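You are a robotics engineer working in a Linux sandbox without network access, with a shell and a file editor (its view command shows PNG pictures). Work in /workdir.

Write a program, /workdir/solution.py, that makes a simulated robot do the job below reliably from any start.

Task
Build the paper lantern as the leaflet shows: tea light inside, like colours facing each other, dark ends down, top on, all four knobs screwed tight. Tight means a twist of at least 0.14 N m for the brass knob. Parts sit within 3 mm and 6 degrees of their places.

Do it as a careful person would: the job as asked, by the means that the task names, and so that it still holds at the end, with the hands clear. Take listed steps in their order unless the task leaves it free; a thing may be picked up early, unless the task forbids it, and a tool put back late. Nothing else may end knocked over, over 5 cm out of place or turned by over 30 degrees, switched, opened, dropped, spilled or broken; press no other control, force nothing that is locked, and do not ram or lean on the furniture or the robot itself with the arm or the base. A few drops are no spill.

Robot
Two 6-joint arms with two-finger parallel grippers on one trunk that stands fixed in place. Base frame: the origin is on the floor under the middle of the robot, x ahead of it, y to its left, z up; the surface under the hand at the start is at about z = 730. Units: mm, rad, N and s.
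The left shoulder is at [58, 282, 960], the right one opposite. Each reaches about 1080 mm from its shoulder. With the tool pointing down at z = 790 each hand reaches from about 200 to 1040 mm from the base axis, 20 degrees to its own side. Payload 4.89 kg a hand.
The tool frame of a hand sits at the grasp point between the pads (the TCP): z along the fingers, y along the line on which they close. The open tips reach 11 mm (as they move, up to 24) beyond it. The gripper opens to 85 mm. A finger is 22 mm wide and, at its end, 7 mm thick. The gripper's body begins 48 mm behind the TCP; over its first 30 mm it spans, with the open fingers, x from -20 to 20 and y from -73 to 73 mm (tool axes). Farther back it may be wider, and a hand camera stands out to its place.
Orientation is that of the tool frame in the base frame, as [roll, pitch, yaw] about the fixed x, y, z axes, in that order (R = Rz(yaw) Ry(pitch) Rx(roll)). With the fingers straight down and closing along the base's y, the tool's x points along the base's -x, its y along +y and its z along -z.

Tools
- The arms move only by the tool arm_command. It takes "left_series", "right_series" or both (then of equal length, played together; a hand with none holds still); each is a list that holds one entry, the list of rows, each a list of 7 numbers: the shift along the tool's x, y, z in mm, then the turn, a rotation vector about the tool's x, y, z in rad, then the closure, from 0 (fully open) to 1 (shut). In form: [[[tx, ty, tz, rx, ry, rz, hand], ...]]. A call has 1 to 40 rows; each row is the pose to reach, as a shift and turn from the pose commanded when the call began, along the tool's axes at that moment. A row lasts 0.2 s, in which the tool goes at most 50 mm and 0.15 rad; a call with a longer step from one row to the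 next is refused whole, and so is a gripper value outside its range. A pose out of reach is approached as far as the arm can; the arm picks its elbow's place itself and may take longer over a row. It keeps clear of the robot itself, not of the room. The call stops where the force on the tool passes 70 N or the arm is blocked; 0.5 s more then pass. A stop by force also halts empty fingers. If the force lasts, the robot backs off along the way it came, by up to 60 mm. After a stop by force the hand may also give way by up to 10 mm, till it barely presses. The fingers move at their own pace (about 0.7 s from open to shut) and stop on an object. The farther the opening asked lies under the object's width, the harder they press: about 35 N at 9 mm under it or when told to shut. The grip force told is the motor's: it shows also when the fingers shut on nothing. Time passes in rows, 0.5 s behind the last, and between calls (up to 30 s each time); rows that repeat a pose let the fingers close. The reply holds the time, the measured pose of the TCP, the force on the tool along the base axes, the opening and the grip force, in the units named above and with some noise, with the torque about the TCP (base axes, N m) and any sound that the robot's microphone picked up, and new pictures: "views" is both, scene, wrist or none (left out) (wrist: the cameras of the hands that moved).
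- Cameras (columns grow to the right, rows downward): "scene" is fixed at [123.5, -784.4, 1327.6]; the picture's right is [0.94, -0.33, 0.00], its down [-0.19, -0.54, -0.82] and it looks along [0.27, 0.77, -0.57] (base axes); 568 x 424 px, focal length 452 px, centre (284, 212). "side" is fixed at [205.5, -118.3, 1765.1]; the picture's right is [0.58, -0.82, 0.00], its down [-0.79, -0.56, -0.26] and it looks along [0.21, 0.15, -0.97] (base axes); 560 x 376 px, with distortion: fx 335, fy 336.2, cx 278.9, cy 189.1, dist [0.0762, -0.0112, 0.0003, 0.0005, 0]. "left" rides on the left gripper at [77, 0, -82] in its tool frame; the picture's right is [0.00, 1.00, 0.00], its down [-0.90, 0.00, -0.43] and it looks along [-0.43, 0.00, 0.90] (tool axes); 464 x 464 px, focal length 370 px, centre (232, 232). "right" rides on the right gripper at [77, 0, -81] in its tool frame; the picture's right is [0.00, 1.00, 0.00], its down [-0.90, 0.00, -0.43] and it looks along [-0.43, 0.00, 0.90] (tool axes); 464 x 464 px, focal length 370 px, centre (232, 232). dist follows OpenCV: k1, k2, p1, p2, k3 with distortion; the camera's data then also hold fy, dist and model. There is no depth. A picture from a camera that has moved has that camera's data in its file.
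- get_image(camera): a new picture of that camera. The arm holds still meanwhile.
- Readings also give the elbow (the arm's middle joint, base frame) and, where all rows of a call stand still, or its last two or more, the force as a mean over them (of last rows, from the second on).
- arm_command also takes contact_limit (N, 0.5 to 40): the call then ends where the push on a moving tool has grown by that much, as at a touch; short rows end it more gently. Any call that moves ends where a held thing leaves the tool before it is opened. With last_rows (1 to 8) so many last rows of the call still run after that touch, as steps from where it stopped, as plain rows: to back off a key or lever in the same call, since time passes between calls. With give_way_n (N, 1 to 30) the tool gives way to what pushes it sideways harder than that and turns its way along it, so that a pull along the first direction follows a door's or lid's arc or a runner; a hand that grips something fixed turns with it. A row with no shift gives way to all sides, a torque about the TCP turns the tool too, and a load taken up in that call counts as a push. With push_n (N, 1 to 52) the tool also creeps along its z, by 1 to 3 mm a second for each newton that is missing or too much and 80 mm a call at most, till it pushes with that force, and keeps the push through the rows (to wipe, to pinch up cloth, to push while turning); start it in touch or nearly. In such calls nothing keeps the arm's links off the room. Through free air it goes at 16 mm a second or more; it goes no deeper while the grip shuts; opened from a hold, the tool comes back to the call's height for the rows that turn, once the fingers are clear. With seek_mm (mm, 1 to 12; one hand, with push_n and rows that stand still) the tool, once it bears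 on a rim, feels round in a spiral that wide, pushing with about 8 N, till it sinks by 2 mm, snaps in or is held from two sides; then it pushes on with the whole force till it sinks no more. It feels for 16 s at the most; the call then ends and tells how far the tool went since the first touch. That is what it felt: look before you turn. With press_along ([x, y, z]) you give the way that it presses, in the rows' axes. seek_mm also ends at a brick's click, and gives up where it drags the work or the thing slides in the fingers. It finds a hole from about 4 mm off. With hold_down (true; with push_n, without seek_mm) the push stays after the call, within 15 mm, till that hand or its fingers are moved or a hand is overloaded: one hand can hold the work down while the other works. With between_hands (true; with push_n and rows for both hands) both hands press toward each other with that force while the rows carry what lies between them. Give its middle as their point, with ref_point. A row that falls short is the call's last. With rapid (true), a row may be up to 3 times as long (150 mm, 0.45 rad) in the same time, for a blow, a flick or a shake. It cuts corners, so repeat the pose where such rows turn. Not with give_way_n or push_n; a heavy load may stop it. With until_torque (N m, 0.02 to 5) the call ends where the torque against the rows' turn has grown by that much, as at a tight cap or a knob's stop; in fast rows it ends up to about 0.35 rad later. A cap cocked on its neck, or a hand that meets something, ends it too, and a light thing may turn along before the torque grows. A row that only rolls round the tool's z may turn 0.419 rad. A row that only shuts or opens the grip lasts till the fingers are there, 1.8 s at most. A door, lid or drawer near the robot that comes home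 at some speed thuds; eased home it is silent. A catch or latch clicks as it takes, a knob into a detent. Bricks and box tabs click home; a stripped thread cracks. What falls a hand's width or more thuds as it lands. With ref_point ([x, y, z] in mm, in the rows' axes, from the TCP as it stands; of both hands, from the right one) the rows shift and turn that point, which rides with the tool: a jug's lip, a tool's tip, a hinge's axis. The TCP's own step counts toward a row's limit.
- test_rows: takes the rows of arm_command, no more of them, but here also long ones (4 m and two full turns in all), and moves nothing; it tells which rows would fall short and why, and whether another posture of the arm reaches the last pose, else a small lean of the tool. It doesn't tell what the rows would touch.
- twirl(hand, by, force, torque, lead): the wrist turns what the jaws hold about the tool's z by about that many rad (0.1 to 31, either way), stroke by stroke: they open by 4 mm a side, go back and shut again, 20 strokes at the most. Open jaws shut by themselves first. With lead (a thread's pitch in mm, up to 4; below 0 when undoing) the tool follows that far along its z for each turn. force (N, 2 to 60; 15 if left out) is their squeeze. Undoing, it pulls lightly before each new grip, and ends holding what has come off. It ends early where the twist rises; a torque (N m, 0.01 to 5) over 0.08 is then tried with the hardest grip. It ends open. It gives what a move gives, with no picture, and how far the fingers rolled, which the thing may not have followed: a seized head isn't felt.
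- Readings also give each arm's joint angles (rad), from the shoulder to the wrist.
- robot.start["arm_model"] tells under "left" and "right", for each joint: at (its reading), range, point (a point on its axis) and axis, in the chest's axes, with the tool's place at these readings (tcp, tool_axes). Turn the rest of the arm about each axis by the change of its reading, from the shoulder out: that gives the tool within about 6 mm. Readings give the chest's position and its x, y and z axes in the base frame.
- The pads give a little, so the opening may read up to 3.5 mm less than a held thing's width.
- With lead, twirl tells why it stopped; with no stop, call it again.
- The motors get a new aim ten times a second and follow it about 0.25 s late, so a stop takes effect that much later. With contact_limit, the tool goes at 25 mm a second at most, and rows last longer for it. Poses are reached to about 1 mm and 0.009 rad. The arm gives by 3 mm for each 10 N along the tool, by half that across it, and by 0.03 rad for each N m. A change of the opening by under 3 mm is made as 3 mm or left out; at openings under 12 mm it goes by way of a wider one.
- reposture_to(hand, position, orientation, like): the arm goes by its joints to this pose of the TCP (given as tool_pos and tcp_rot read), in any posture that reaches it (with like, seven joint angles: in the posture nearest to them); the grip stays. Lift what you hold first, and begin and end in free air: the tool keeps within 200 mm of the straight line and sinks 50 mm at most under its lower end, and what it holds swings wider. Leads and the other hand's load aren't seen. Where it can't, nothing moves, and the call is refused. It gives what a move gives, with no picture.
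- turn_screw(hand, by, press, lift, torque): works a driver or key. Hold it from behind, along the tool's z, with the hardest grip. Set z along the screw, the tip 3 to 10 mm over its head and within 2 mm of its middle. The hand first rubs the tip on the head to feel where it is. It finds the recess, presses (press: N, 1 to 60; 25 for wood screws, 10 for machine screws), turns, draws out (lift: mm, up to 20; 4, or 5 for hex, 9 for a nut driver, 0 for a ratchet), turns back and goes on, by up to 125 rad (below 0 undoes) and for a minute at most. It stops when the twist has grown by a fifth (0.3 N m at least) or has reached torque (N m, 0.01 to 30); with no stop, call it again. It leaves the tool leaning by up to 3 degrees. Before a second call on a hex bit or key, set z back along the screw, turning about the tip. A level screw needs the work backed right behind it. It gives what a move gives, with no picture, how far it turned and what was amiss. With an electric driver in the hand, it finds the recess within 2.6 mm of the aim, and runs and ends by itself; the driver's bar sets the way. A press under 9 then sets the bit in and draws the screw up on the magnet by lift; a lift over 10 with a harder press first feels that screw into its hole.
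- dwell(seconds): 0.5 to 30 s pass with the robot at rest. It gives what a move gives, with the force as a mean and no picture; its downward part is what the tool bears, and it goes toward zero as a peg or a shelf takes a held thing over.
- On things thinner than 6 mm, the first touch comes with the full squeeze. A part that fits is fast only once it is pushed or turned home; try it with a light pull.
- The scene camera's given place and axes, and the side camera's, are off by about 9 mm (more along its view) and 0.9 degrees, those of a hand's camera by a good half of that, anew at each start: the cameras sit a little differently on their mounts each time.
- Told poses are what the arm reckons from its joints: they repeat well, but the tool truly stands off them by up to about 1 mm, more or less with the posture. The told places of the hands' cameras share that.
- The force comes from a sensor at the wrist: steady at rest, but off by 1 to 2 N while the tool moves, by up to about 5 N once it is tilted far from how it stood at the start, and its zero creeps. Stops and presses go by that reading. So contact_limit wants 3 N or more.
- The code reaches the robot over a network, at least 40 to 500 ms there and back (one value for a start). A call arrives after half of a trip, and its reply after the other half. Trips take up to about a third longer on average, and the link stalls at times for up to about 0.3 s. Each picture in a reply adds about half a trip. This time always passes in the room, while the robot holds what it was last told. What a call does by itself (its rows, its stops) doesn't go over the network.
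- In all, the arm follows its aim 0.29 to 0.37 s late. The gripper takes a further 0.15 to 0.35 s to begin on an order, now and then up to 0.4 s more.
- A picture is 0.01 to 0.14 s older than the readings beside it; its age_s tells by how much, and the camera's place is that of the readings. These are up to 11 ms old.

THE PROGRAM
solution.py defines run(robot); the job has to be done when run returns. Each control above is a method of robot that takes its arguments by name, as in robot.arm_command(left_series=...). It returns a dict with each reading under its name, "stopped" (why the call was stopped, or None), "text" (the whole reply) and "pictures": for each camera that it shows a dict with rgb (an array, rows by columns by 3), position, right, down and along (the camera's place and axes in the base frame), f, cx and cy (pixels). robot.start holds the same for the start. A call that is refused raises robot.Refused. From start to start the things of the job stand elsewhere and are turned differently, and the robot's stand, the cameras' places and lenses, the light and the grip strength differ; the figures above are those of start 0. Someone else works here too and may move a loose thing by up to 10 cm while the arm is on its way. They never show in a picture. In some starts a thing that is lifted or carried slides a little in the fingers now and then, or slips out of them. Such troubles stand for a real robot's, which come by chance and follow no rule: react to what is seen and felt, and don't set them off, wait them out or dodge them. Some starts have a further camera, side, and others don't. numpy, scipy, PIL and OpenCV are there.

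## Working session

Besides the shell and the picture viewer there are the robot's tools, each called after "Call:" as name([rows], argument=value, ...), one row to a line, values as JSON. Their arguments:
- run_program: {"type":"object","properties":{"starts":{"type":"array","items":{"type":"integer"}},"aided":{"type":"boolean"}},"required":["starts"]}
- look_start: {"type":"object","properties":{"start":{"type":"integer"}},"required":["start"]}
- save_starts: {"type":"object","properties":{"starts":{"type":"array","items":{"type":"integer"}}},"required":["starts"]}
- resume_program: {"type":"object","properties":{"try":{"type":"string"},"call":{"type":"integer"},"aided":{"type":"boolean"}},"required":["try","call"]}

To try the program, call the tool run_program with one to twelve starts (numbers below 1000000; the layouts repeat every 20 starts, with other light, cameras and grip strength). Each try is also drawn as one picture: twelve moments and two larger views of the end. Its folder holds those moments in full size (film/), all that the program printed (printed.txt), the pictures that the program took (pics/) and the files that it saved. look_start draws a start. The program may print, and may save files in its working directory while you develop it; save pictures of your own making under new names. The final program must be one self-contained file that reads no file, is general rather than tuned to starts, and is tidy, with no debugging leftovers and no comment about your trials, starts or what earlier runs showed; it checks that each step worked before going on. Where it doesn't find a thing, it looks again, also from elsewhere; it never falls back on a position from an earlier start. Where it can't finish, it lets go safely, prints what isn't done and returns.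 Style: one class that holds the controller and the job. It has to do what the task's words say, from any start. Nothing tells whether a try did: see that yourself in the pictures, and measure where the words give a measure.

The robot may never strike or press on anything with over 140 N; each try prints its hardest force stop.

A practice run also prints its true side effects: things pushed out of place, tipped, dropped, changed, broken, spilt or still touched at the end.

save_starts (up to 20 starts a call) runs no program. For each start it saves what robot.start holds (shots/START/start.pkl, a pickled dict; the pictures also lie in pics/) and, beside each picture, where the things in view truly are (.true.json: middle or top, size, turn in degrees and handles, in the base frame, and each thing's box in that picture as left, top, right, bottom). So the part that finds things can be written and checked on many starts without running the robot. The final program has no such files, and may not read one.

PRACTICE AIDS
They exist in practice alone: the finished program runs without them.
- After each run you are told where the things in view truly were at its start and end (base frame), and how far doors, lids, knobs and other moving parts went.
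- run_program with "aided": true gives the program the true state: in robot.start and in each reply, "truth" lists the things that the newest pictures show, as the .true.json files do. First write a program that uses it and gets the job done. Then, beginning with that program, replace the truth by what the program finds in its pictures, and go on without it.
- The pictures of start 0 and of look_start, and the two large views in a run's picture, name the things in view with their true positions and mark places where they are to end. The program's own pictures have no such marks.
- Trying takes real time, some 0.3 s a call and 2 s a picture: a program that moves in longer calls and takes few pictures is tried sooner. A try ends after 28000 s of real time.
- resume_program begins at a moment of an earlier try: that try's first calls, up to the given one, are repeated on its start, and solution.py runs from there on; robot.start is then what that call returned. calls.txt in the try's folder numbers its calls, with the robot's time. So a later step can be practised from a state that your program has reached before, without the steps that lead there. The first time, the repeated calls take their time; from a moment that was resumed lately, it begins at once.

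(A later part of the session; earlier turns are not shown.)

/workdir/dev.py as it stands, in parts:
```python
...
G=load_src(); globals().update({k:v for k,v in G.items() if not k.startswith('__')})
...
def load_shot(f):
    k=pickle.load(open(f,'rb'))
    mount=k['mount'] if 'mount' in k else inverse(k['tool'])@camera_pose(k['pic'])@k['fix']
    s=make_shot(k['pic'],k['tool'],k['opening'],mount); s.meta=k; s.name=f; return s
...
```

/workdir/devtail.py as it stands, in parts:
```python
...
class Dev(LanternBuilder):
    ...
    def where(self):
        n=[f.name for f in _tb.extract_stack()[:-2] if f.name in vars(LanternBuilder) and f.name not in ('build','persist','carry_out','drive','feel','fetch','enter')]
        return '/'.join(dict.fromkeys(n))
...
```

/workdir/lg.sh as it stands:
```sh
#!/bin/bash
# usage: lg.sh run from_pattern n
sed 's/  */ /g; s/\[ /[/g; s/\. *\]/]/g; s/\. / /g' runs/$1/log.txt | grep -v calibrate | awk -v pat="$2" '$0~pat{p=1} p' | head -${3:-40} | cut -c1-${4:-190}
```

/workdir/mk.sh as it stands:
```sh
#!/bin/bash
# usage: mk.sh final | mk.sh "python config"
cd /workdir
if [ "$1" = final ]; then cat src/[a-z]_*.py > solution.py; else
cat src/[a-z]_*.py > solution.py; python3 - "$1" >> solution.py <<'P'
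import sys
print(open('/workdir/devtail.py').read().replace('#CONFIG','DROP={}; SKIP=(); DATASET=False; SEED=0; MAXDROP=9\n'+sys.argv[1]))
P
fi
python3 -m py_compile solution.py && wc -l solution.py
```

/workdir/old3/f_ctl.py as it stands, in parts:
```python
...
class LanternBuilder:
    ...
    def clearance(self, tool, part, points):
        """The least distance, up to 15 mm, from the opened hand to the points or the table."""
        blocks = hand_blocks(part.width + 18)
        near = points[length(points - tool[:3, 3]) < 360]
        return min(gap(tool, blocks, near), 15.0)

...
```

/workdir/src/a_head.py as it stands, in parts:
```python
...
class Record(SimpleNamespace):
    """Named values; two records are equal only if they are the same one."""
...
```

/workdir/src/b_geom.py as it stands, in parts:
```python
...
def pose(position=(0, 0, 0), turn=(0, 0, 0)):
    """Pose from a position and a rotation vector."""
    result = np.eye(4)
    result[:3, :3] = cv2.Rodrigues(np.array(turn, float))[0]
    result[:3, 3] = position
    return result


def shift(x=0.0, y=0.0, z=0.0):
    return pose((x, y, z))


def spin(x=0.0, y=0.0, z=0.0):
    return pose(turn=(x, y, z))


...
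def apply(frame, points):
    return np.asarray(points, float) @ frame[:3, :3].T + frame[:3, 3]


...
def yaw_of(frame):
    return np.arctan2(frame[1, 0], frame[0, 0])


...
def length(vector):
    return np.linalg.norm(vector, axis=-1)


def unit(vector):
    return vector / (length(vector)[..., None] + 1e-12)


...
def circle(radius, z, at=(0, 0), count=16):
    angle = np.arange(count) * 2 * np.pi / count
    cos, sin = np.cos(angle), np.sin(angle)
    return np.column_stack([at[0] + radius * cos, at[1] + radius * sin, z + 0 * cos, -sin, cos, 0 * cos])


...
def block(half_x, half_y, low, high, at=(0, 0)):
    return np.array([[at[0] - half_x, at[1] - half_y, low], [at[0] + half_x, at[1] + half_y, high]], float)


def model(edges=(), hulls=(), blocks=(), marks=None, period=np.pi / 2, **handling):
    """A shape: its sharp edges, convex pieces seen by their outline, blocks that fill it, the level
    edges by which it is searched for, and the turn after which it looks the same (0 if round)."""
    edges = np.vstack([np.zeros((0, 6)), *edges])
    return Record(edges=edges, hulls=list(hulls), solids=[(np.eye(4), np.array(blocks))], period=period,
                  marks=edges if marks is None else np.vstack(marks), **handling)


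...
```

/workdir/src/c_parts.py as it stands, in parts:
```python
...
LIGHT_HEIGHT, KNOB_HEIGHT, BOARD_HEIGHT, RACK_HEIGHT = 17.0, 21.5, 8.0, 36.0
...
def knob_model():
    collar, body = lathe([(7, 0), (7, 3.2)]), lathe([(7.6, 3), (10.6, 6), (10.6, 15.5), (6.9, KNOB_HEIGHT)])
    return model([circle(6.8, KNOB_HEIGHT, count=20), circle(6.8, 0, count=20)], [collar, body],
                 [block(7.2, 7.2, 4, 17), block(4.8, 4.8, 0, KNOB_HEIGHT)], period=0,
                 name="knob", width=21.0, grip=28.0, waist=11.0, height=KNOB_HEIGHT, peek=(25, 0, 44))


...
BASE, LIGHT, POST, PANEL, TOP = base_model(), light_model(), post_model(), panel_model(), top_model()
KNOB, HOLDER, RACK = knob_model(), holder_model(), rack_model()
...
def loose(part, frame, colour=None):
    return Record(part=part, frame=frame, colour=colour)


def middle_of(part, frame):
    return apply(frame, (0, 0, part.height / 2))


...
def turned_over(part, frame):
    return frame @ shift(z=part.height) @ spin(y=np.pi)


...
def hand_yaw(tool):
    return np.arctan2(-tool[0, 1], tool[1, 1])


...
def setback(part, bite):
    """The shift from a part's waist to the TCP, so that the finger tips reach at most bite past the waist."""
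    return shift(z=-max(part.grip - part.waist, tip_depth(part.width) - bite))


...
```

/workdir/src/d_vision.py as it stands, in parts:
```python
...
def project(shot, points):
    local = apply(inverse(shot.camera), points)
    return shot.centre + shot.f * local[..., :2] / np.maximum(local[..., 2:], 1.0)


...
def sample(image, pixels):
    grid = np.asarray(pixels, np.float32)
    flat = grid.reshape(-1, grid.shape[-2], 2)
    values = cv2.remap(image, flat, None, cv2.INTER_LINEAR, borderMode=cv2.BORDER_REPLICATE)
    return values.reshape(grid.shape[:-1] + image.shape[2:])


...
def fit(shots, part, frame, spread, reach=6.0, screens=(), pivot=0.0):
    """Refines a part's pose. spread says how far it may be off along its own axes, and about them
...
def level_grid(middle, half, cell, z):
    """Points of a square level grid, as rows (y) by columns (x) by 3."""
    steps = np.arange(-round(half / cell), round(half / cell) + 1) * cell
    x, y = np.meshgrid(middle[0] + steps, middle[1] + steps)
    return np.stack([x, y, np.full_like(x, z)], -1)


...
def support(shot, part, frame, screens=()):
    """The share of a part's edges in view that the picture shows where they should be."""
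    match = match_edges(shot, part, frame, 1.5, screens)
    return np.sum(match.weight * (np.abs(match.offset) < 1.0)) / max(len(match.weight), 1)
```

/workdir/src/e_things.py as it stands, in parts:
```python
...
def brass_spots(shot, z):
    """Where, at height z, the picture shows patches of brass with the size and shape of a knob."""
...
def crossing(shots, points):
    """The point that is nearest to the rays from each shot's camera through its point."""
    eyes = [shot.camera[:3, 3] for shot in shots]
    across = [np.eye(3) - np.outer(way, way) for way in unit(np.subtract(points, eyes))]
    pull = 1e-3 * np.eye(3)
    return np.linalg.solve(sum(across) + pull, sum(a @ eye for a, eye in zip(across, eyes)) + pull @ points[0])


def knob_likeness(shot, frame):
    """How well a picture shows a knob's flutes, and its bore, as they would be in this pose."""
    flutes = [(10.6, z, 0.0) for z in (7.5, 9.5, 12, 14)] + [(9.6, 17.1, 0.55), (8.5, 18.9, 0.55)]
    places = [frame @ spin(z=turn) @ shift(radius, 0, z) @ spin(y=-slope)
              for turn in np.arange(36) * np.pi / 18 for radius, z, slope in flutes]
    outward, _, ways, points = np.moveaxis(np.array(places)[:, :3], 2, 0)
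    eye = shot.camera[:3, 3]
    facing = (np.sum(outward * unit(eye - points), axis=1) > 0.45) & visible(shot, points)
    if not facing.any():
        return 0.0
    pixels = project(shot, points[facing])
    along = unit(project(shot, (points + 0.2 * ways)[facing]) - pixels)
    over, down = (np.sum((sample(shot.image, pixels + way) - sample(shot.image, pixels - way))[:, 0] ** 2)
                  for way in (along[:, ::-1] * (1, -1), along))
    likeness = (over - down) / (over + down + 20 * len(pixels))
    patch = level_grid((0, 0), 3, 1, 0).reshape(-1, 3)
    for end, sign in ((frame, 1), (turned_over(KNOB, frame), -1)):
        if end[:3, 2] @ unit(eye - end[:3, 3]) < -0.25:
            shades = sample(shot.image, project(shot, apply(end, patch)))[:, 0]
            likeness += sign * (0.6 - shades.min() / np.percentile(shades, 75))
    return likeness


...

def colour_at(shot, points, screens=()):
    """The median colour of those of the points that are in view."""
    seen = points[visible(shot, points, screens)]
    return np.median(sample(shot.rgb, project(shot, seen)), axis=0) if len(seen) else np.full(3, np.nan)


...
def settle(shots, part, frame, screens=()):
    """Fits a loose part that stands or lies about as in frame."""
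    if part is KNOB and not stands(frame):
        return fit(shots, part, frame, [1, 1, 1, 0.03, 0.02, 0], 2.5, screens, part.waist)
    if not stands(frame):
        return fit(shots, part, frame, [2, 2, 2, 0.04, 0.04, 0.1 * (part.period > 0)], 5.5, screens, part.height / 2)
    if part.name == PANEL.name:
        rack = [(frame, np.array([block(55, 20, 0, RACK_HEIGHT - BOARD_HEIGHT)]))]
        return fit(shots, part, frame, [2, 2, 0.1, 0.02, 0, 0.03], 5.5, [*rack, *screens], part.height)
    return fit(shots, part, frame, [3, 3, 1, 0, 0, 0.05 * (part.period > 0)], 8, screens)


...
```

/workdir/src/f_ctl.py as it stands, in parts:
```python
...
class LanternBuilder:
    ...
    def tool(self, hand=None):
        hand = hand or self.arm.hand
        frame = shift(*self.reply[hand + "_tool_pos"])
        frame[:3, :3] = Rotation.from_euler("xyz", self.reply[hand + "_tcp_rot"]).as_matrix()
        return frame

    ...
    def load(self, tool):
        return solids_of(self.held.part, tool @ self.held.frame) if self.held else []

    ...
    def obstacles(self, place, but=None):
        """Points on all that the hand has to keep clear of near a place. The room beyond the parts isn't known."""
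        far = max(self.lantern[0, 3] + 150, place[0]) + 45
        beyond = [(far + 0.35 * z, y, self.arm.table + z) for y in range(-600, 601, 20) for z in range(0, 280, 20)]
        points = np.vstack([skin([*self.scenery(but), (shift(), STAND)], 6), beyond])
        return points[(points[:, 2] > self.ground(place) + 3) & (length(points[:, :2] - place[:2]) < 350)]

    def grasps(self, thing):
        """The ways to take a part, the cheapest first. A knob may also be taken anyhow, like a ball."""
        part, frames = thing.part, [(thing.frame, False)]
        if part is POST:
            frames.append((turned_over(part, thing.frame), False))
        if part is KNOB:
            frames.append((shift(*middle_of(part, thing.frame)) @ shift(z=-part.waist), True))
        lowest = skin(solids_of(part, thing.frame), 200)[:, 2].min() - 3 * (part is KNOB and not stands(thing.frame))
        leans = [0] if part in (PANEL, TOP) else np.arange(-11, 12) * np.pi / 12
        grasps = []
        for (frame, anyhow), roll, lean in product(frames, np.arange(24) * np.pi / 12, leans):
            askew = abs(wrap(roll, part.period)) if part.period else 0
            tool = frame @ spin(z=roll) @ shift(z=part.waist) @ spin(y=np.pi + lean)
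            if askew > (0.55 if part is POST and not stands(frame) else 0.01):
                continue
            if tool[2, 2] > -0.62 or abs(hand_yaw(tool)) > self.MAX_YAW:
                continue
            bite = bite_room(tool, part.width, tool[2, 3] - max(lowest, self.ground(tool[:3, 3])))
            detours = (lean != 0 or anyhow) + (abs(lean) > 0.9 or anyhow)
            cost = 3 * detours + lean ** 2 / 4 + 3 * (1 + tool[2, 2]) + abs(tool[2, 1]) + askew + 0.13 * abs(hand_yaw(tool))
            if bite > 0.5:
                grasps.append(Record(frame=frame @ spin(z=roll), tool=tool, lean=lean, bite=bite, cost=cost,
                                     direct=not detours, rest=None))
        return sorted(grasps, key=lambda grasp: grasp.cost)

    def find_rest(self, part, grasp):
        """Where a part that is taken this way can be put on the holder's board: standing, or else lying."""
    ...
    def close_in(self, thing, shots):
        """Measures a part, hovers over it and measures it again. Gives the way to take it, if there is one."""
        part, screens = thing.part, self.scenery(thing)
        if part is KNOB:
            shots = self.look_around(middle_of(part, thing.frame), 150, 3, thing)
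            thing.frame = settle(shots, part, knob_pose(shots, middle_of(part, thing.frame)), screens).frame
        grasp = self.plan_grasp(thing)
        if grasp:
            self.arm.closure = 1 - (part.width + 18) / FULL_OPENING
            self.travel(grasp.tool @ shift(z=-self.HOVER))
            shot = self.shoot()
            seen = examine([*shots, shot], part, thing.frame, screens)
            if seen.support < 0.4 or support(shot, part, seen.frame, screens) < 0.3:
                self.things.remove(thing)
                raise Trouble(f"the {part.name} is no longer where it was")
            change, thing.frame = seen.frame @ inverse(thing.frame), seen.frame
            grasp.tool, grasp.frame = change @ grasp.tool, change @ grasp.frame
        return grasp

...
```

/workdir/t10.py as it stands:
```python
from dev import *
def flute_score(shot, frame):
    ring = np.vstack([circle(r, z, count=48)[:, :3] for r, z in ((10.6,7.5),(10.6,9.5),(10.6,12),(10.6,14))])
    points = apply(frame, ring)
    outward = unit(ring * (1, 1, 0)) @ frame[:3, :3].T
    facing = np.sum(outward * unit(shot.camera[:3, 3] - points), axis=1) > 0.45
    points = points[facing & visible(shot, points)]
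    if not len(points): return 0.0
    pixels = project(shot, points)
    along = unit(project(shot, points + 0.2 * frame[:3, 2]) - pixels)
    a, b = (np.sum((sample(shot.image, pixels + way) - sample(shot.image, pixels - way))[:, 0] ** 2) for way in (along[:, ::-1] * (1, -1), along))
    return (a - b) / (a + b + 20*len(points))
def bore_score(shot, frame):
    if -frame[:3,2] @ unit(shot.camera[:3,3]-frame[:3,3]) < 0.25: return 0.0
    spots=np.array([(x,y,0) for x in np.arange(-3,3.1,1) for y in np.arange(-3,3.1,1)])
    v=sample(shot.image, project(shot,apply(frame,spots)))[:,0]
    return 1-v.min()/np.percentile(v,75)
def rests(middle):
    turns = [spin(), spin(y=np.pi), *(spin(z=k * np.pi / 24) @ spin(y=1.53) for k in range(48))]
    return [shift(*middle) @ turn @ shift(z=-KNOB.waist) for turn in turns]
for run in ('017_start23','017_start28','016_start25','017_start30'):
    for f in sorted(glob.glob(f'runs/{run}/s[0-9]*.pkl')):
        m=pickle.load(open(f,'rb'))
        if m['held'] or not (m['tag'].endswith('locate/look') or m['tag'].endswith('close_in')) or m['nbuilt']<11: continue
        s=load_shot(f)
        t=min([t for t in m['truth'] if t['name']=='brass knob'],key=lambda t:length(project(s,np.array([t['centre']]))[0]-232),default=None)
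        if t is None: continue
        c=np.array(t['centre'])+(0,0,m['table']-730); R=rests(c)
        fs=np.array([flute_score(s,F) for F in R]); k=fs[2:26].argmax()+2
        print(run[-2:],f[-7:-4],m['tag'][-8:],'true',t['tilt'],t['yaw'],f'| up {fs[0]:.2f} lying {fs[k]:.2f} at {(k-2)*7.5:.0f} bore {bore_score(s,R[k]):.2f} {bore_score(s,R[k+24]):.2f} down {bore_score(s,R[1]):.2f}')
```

View /workdir/v/a.png

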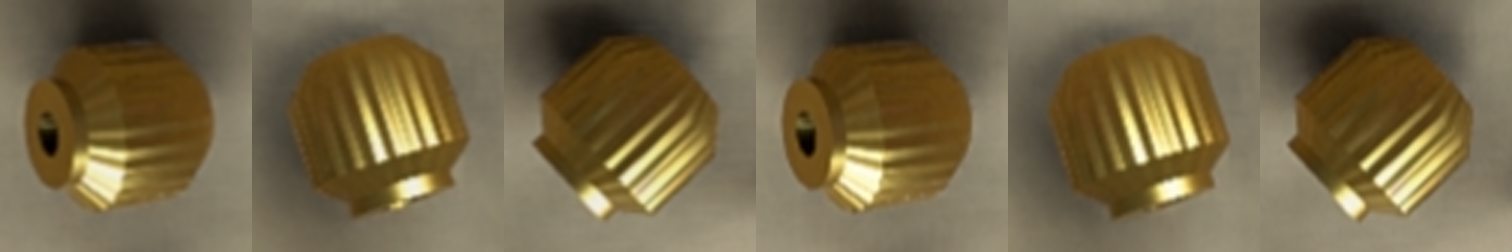

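```bash
cd /workdir && cat > h3.py <<'E'
from dev import *
def fluting():
    flutes=[(10.6,z,0.0) for z in (7.5,9,10.5,12,13.5,14.5)]+[(9.8,16.8,0.55),(9,18.1,0.55),(8.2,19.4,0.55),(9.2,4.6,-0.8)]
    places=np.array([spin(z=turn)@shift(r,0,z)@spin(y=-slope) for turn in np.arange(60)*np.pi/30 for r,z,slope in flutes])
    return places[:,:3,3],places[:,:3,0],places[:,:3,2]
FL=fluting()
def grain(shot,faint=0.012):
    im=shot.image[...,0]
    slope=(cv2.Sobel(im,cv2.CV_32F,1,0)+1j*cv2.Sobel(im,cv2.CV_32F,0,1))/(8*(cv2.blur(im,(5,5))+25))
    f=slope**2; f/=np.abs(f)+faint**2
    return np.dstack([f.real,f.imag]).astype(np.float32)
def flute_score(shot,frame):
    pts=apply(frame,FL[0]); out=FL[1]@frame[:3,:3].T; ways=FL[2]@frame[:3,:3].T
    facing=np.sum(out*unit(shot.camera[:3,3]-pts),1)
    w=np.where(facing>0.4,facing,0)
    px=project(shot,pts); al=unit(project(shot,pts+0.2*ways)-px)
    f=sample(shot.grain,px); f=f[:,0]+1j*f[:,1]
    return np.sum(w*(-f*np.conj((al[:,0]+1j*al[:,1])**2)).real)/150
def bore(shot,frame):
    eye=shot.camera[:3,3]; patch=level_grid((0,0),3,1,0).reshape(-1,3); s=0
    for end,sign in ((frame,1),(turned_over(KNOB,frame),-1)):
        if end[:3,2]@unit(eye-end[:3,3])<-0.25:
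            sh=sample(shot.image,project(shot,apply(end,patch)))[:,0]
            s+=sign*(0.6-sh.min()/np.percentile(sh,75))
    return s
sets=pickle.load(open('knobsets.pkl','rb'))
for names,t in sets[:19]:
    shots=[load_shot(n) for n in names]
    for s in shots: s.grain=grain(s)
    middle=np.array(t['centre'])+(1,-1,0)
    spots=[min(brass_spots(s,middle[2]),key=lambda p:length(p-middle),default=None) for s in shots]
    seen=[(s,p) for s,p in zip(shots,spots) if p is not None and length(p-middle)<20]
    if len(seen)>1: middle=crossing(*zip(*seen))
    t0=time.time()
    turns=[spin(z=h)@spin(y=tilt) for tilt in np.arange(13)*np.pi/12 for h in np.linspace(0,2*np.pi,max(1,int(36*np.sin(tilt))),endpoint=False)]
    frames=[shift(*middle)@T@shift(z=-11) for T in turns]
    sc=np.array([np.mean([flute_score(s,f) for s in shots]) for f in frames])
    order=np.argsort(-sc); cand=[]
    for i in order:
        if all(frames[i][:3,2]@frames[j][:3,2]<0.9 for j in cand): cand.append(i)
        if len(cand)==6: break
    out=[]
    for i in cand:
        r=fit(shots,KNOB,frames[i],[1,1,1,0.1,0.1,0],3.5,(),11)
        a=r.frame[:3,2]
        out.append((np.degrees(np.arccos(a[2])),np.degrees(np.arctan2(a[1],a[0])),sc[i],np.mean([flute_score(s,r.frame) for s in shots]),r.support,np.mean([bore(s,r.frame) for s in shots])))
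    out.sort(key=lambda o:-(o[3]+o[4]))
    print(t['tilt'],t['yaw']+90,len(seen),'|',' | '.join('%3.0f %4.0f f%.2f %.2f s%.2f b%.2f'%o for o in out[:3]),round(time.time()-t0,1))
E
python3 h3.py
```

```text
0 -6.0 3 |   2 -146 f0.14 0.14 s0.77 b0.29 | 178   34 f0.09 0.08 s0.77 b-0.29 | 153 -122 f0.10 0.09 s0.45 b0.00 0.4
0 97.0 3 |   2  155 f0.10 0.10 s0.75 b0.29 |  22  -93 f0.12 0.08 s0.40 b0.06 |  64  -90 f0.13 0.13 s0.35 b0.01 0.6
86 194.0 3 |  86 -165 f0.33 0.34 s0.67 b0.11 |  88   23 f0.30 0.27 s0.51 b-0.02 |  68 -161 f0.22 0.26 s0.46 b0.08 0.4
122 89.0 3 |  59 -100 f0.43 0.42 s0.52 b-0.19 | 122   80 f0.41 0.37 s0.56 b0.18 |  97   77 f0.33 0.35 s0.44 b0.00 0.4
86 169.0 3 |  84  170 f0.37 0.39 s0.72 b0.15 |  96  -10 f0.37 0.34 s0.64 b-0.14 |  60  180 f0.26 0.26 s0.53 b0.06 0.4
122 89.0 3 | 117   82 f0.41 0.39 s0.52 b0.18 |  60 -101 f0.41 0.42 s0.47 b-0.18 |  99   79 f0.34 0.38 s0.43 b0.00 0.4
86 177.0 3 |  82  177 f0.33 0.36 s0.79 b0.14 |  96   -3 f0.33 0.33 s0.65 b-0.14 |  62  173 f0.26 0.27 s0.58 b0.09 0.4
122 89.0 3 |  58  -99 f0.31 0.32 s0.60 b-0.35 | 122   81 f0.29 0.23 s0.67 b0.35 |  98   76 f0.22 0.24 s0.46 b-0.04 0.4
122 135.0 3 | 117  128 f0.35 0.36 s0.67 b0.00 |  52  -56 f0.34 0.35 s0.47 b-0.14 |  93  130 f0.25 0.29 s0.45 b0.02 0.4
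122 134.0 3 | 116  126 f0.33 0.33 s0.63 b0.16 |  58  -54 f0.31 0.32 s0.58 b-0.23 |  29  -70 f0.22 0.20 s0.45 b-0.19 0.4
90 -6.0 3 |  84  173 f0.36 0.35 s0.76 b0.12 |  77    6 f0.32 0.29 s0.47 b0.01 |  77  -20 f0.24 0.27 s0.38 b-0.08 0.4
122 134.0 3 | 115  128 f0.32 0.28 s0.64 b0.00 |  58  -54 f0.29 0.30 s0.58 b-0.22 |  30  -68 f0.19 0.20 s0.48 b-0.16 0.4
90 -34.0 3 |  88  146 f0.38 0.38 s0.74 b0.16 |  79  -30 f0.38 0.37 s0.50 b-0.08 |  40  -29 f0.25 0.24 s0.41 b-0.08 0.4
122 134.0 3 | 122  126 f0.31 0.31 s0.63 b0.24 |  58  -54 f0.29 0.31 s0.57 b-0.24 |  29  -70 f0.19 0.19 s0.48 b-0.17 0.4
0 0.0 3 |   3 -132 f0.13 0.13 s0.76 b0.19 | 108 -118 f0.12 0.11 s0.43 b-0.04 |  60   77 f0.13 0.13 s0.38 b0.07 0.3
0 70.0 3 |   2  150 f0.16 0.15 s0.77 b0.20 | 117  119 f0.12 0.12 s0.36 b0.00 |  46  -70 f0.16 0.12 s0.35 b-0.02 0.4
0 68.0 3 |  71  108 f0.12 0.12 s0.32 b0.14 |  70  -93 f0.15 0.15 s0.25 b0.17 |  75   77 f0.14 0.14 s0.26 b0.09 0.4
0 0.0 3 |  74  -76 f0.15 0.15 s0.32 b0.00 |  24  -87 f0.11 0.07 s0.35 b-0.04 |  62  -46 f0.10 0.10 s0.32 b0.10 0.4
0 0.0 3 |  72  -76 f0.14 0.15 s0.34 b0.00 | 104  -77 f0.10 0.11 s0.31 b-0.19 | 116  103 f0.09 0.08 s0.32 b-0.06 0.4
```

```bash
cd /workdir && python3 - <<'E'
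import re
s=open('src/e_things.py').read()
a=s.index('def knob_likeness'); b=s.index('def colour_at')
new='''def flute_score(shot, frame):
    """How well the grain of a picture runs along the flutes of a knob in this pose."""
    outward, _, ways, points = np.moveaxis((frame @ KNOB.flutes)[:, :3], 2, 0)
    facing = np.sum(outward * unit(shot.camera[:3, 3] - points), axis=1)
    pixels = project(shot, points)
    along = unit(project(shot, points + 0.2 * ways) - pixels)
    over, down = ((sample(shot.image, pixels + way) - sample(shot.image, pixels - way))[:, 0] ** 2
                  for way in (along[:, ::-1] * (1, -1), along))
    faint = (0.025 * (sample(shot.image, pixels)[:, 0] + 25)) ** 2
    return np.sum((facing > 0.4) * facing * (over - down) / (over + down + faint)) / (0.25 * len(points))


def bore_score(shot, frame):
    """Whether a dark bore shows in the foot of a knob in this pose, and none in its head."""
    patch, score = level_grid((0, 0), 3, 1, 0).reshape(-1, 3), 0.0
    for end, sign in ((frame, 1), (turned_over(KNOB, frame), -1)):
        if end[:3, 2] @ unit(shot.camera[:3, 3] - end[:3, 3]) < -0.25:
            shades = sample(shot.image, project(shot, apply(end, patch)))[:, 0]
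            score += sign * (0.6 - shades.min() / np.percentile(shades, 75))
    return score


def knob_pose(shots, middle, screens):
    """The pose of the knob that several close pictures show near middle, on whichever face it rests."""
    def likeness(frame, *scores):
        return np.mean([sum(score(shot, frame) for score in scores) for shot in shots])

    spots = [min(brass_spots(shot, middle[2]), key=lambda spot: length(spot - middle), default=None) for shot in shots]
    seen = [(shot, spot) for shot, spot in zip(shots, spots) if spot is not None and length(spot - middle) < 20]
    if len(seen) > 1:
        middle = crossing(*zip(*seen))
    frames = [shift(*middle) @ spin(y=tilt) @ shift(z=-KNOB.waist) for tilt in (0, np.pi)]
    for tilt in KNOB.resting_tilts:
        turned = [shift(*middle) @ spin(z=k * np.pi / 24) @ spin(y=tilt) @ shift(z=-KNOB.waist) for k in range(48)]
        turned.sort(key=lambda frame: -likeness(frame, flute_score))
        frames += [turned[0], next(frame for frame in turned if frame[:2, 2] @ turned[0][:2, 2] < 0)]
    fits = [settle(shots, KNOB, frame, screens) for frame in frames]
    return max(fits, key=lambda result: result.support + likeness(result.frame, flute_score, bore_score)).frame


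'''
s=s[:a]+new+s[b:]
s=s.replace("[1, 1, 1, 0.03, 0.02, 0], 2.5, screens, part.waist)","[1, 1, 1, 0.06, 0.04, 0], 3.5, screens, part.waist)")
open('src/e_things.py','w').write(s)
s=open('src/c_parts.py').read()
s=s.replace('''    return model([circle(6.8, KNOB_HEIGHT, count=20), circle(6.8, 0, count=20)], [collar, body],
                 [block(7.2, 7.2, 4, 17), block(4.8, 4.8, 0, KNOB_HEIGHT)], period=0,
''','''    ribs = [(9.2, 4.6, -0.8), *((10.6, z, 0) for z in np.arange(7.5, 15, 1.5)), (9.8, 16.8, 0.55), (8.6, 18.7, 0.55)]
    flutes = [spin(z=turn) @ shift(radius, 0, z) @ spin(y=-slope)
              for turn in np.arange(60) * np.pi / 30 for radius, z, slope in ribs]
    return model([circle(6.8, KNOB_HEIGHT, count=20), circle(6.8, 0, count=20)], [collar, body],
                 [block(7.2, 7.2, 4, 17), block(4.8, 4.8, 0, KNOB_HEIGHT)], period=0,
                 flutes=np.array(flutes), resting_tilts=(1.03, 1.53, 2.13),
''')
open('src/c_parts.py','w').write(s)
s=open('src/f_ctl.py').read()
s=s.replace("thing.frame = settle(shots, part, knob_pose(shots, middle_of(part, thing.frame)), screens).frame","thing.frame = knob_pose(shots, middle_of(part, thing.frame), screens)")
open('src/f_ctl.py','w').write(s)
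E
cat > h3.py <<'E'
from dev import *
sets=pickle.load(open('knobsets.pkl','rb'))
for names,t in sets[:19]:
    shots=[load_shot(n) for n in names]
    t0=time.time()
    f=knob_pose(shots,np.array(t['centre'])+(1,-1,0),())
    a=f[:3,2]
    print(t['tilt'],t['yaw']+90,'|',round(np.degrees(np.arccos(a[2]))),round(np.degrees(np.arctan2(a[1],a[0]))),(middle_of(KNOB,f)-t['centre']).round(1),[round(float(support(s,KNOB,f)),2) for s in shots],round(time.time()-t0,1))
E
python3 h3.py
```

```text
0 -6.0 | 0 0 [ 0.2 -0.1 -1.2] [0.78, 0.78, 0.72] 0.6
0 97.0 | 0 0 [-0.   0.3 -1.5] [0.77, 0.67, 0.77] 0.6
86 194.0 | 86 -165 [ 1.   0.4 -0.4] [0.75, 0.55, 0.79] 0.6
122 89.0 | 122 81 [ 0.1 -0.6 -0.5] [0.69, 0.47, 0.67] 0.6
86 169.0 | 85 170 [ 0.3 -0.2 -0.4] [0.76, 0.58, 0.87] 0.5
122 89.0 | 121 80 [ 0.3 -0.9 -0.6] [0.59, 0.53, 0.64] 0.5
86 177.0 | 85 178 [ 0.9 -0.2 -0.5] [0.91, 0.63, 0.87] 0.5
122 89.0 | 122 82 [ 0.2 -0.4 -0.4] [0.73, 0.55, 0.83] 0.5
122 135.0 | 121 127 [ 0.  -1.1 -0.3] [0.61, 0.56, 0.6] 0.5
122 134.0 | 122 126 [ 0.1  0.2 -0.4] [0.64, 0.7, 0.73] 0.6
90 -6.0 | 85 173 [ 0.5 -0.4 -0.2] [0.78, 0.82, 0.8] 0.5
122 134.0 | 122 126 [ 0.1  0.2 -0.4] [0.58, 0.68, 0.73] 0.5
90 -34.0 | 88 146 [ 0.8  0.2 -0.3] [0.69, 0.64, 0.94] 0.5
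122 134.0 | 122 126 [ 0.2  0.2 -0.9] [0.62, 0.64, 0.74] 0.5
0 0.0 | 0 0 [ 0.  -0.7 -0.3] [0.78, 0.65, 0.76] 0.5
0 70.0 | 0 0 [-0.2 -0.3 -0.3] [0.73, 0.76, 0.77] 0.5
0 68.0 | 0 0 [ 0.5 -1.2 -0.2] [0.78, 0.38, 0.77] 0.5
0 0.0 | 0 0 [-0.6 -0.7  0.1] [0.65, 0.62, 0.74] 0.5
0 0.0 | 0 0 [-0.5 -0.8 -0.1] [0.49, 0.64, 0.79] 0.5
```

```bash
cd /workdir && cat >> dev.py <<'E'
def builder_from(shot):
    """An offline controller in the state that a dev shot recorded."""
    exec(open('/workdir/src/f_ctl.py').read(), G)
    for f in sorted(glob.glob('/workdir/src/[g-z]_*.py')): exec(open(f).read(), G)
    B=G['LanternBuilder']; b=B.__new__(B); k=shot.meta
    P={p.name:p for p in (BASE,LIGHT,POST,PANEL,TOP,KNOB,HOLDER,RACK)}
    b.arm=Record(hand=k['hand'],aim=k['tool'],closure=0,table=k['table'],mount=k['mount'])
    b.lantern=k['lantern']; b.built=[(P[n],f) for n,f in k['built']]
    b.things=[loose(P[n],f,c) for n,f,c in k['things']]; b.held=None; b.lost=k.get('lost')
    b.can_reach=lambda goal: True
    return b
E
cat > h4.py <<'E'
from dev import *
s=load_shot('runs/020_start24/s115.pkl'); b=builder_from(s)
for t in b.things: print(t.part.name,t.frame[:3,3],t.frame[:3,2], yaw_of(t.frame))
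th=[t for t in b.things if t.part is KNOB and abs(t.frame[0,3]-497)<5][0]
print(b.lantern[:3,3], b.arm.table)
pts=b.obstacles(middle_of(KNOB,th.frame),th)
b.target=th
for g in b.grasps(th)[:14]:
    print(round(g.cost,2),round(g.lean,2),round(g.bite,1),g.tool[:3,2],round(hand_yaw(g.tool),2),clearance(g.tool@setback(KNOB,g.bite),39,pts), b.find_rest(KNOB,g) is not None)
E
python3 h4.py
```

```text
knob [ 497.659 -215.25   747.362] [-0.998  0.025  0.062] 3.137267754825328
knob [ 521.075 -160.988  737.014] [0. 0. 1.] 0.0
knob [ 641.078 -298.621  729.014] [0. 0. 1.] 0.0
post holder [ 489.539 -175.802  728.948] [0. 0. 1.] -1.6800885627331126
panel rack [493.444 312.893 729.701] [0. 0. 1.] -1.5313139814088303
[463.07   75.901 729.014] 729.0138782382942
3.12 0.26 6.5 [-0.259  0.    -0.966] -0.0 15.0 True
3.12 -0.26 6.5 [ 0.259  0.    -0.966] -0.0 15.0 True
3.15 0.26 6.5 [-0.25  -0.067 -0.966] 0.26 15.0 True
3.15 0.26 6.5 [-0.25   0.067 -0.966] -0.26 15.0 True
3.15 -0.26 6.5 [ 0.25   0.067 -0.966] 0.26 15.0 True
3.15 -0.26 6.5 [ 0.25  -0.067 -0.966] -0.26 15.0 True
3.19 0.26 6.5 [-0.224 -0.129 -0.966] 0.52 12.80502132405483 True
3.19 0.26 6.5 [-0.224  0.129 -0.966] -0.52 15.0 True
3.19 -0.26 6.5 [ 0.224  0.129 -0.966] 0.52 15.0 True
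3.19 -0.26 6.5 [ 0.224 -0.129 -0.966] -0.52 15.0 True
3.22 0.26 6.5 [-0.183 -0.183 -0.966] 0.79 15.0 True
3.22 0.26 6.5 [-0.183  0.183 -0.966] -0.79 11.173040143996056 True
3.22 -0.26 6.5 [ 0.183  0.183 -0.966] 0.79 15.0 True
3.22 -0.26 6.5 [ 0.183 -0.183 -0.966] -0.79 15.0 True
```

```bash
cd /workdir && python3 - <<'E'
s=open('src/f_ctl.py').read()
s=s.replace("detours = (lean != 0 or anyhow) + (abs(lean) > 0.9 or anyhow)","detours = 2 if anyhow or abs(lean) > 0.9 else int(lean != 0)")
open('src/f_ctl.py','w').write(s)
E
python3 h4.py | tail -14 | head -6; ./lg.sh 020_start24 "STEP panel" 70 | grep -v shot | head -50; ./mk.sh "DROP={'panel':0.7,'top':0.6,'knob':0.8}; DATASET=True; SKIP=('tea light',)"
```

```text
3.91 0.79 2.4 [ 0.662 -0.018 -0.749] -0.03 15.0 True
6.0 0.0 9.1 [ 0.  0. -1.] -0.0 15.0 True
6.03 0.0 9.1 [ 0.  0. -1.] 0.26 15.0 True
6.03 0.0 9.1 [ 0. -0. -1.] -0.26 15.0 True
6.07 0.0 9.1 [ 0.  0. -1.] 0.52 15.0 True
6.07 0.0 9.1 [ 0. -0. -1.] -0.52 15.0 True
STEP panel orange t 336.1 cpu 28
 examine [-0.8 0.1 0] sup 0.97 [0.98, 0.96]
 pick [426.3 309.8 738.1] axis [0.01 0 1] tool [427 309.8 832.1] [-0.01 -0 -1] yaw -1.53 lean 0.00 room 3.8 bite 83.5 True
 load panel [-0 0.3 0] [-0 -0 -1] TRUE [-0 -0.3 -0.3] tilt 0
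 lantern True [0.25 -0.26] -3.3 sup 0.84
 stop slide_home t=377.9 [511.2 86.7 845.6] goal [511.3 87 840.1] F [0.7, -0.6, 0.9] w 2.1 touch 
 home foot 22.5
 lantern True [-0.1 -0.21] 1.6 sup 0.80
 seat 0.2 0.2:0.85
STEP panel pink t 387.4 cpu 30
 examine [-1 -0.2 0] sup 0.96 [0.99, 0.98]
 pick [470.9 311.4 737.9] axis [0.01 0 1] tool [471.9 311.4 831.9] [-0.01 -0 -1] yaw -1.53 lean 0.00 room 3.8 bite 83.5 True
 load panel [-0 0 0] [-1 0 -0] TRUE [-0.5 -0.4 -0] tilt 0
 lantern True [0.06 0.19] 2.3 sup 0.84
 stop slide_home t=431.1 [450.1 122.2 846.3] goal [450 122.2 840.8] F [0.1, 0.0, 0.7] w 2.1 touch 
 home foot 22.5
 lantern True [0.04 0.02] 2.4 sup 0.77
 seat 0.8 0.8:1.00
STEP panel orange t 440.4 cpu 32
 examine [-0.1 0.4 0] sup 0.78 [0.76, 0.95]
 pick [515.9 313.8 737.7] axis [0.01 0 1] tool [516.4 313.8 831.7] [-0.01 -0 -1] yaw -1.53 lean 0.00 room 3.8 bite 83.5 True
 load panel [0 0.4 0] [0 0 -1] TRUE [0.3 0.1 0] tilt 0
 lantern True [0.24 0.05] -2.6 sup 0.87
 stop slide_home t=485.8 [415.4 60.7 845.6] goal [415.4 61.1 840.3] F [0.1, -0.5, 0.7] w 2.1 touch 
 home foot 22.3
 lantern True [-0.11 -0.29] -0.6 sup 0.81
 seat -0.1 -0.1:1.00
STEP panel pink t 495.1 cpu 35
 examine [-0.3 -0 0] sup 0.90 [1.0, 0.94]
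 pick [560.6 315.5 737.7] axis [0.01 0 1] tool [561.1 315.5 831.7] [-0.01 -0 -1] yaw -1.53 lean 0.00 room 15.0 bite 83.5 True
 load panel [-0 0.3 0] [-0 -0 -1] TRUE [0.1 -0.5 -0.5] tilt 0
 lantern True [-0.45 0.97] -0.7 sup 0.72
 stop slide_home t=539.0 [476.5 25.5 845.8] goal [476.1 25.8 840.7] F [0.3, -0.2, 1.3] w 2.1 touch 
 home foot 22.1
 lantern True [-0.1 -0.13] 1.5 sup 0.58
 seat 5.5 0.4:0.53 5.5:0.75 10.7:0.50 10.8:0.50 16.4:0.51 17.0:0.51
TROUBLE the panel isn't down on its seat
STEP panel pink t 548.4 cpu 38
 lantern True [0.14 -0.28] -1.2 sup 0.62
 seat 1.3 1.3:0.53 1.3:1.00
STEP top None t 556.1 cpu 38
 examine [0.5 -0 0.7] sup 0.91 [0.93, 0.95]
 pick [646.1 103.1 730.3] axis [0 0 1] tool [646.1 103.1 774.3] [0 -0 -1] yaw -1.46 lean 0.00 room 14.0 bite 36.5 True
 load top [-0 0.2 0] [-0 1 0] TRUE [0.1 -0.6 -1] tilt 0
 lantern True [1.1 0.04] -0.5 sup 0.62
1550 solution.py
```

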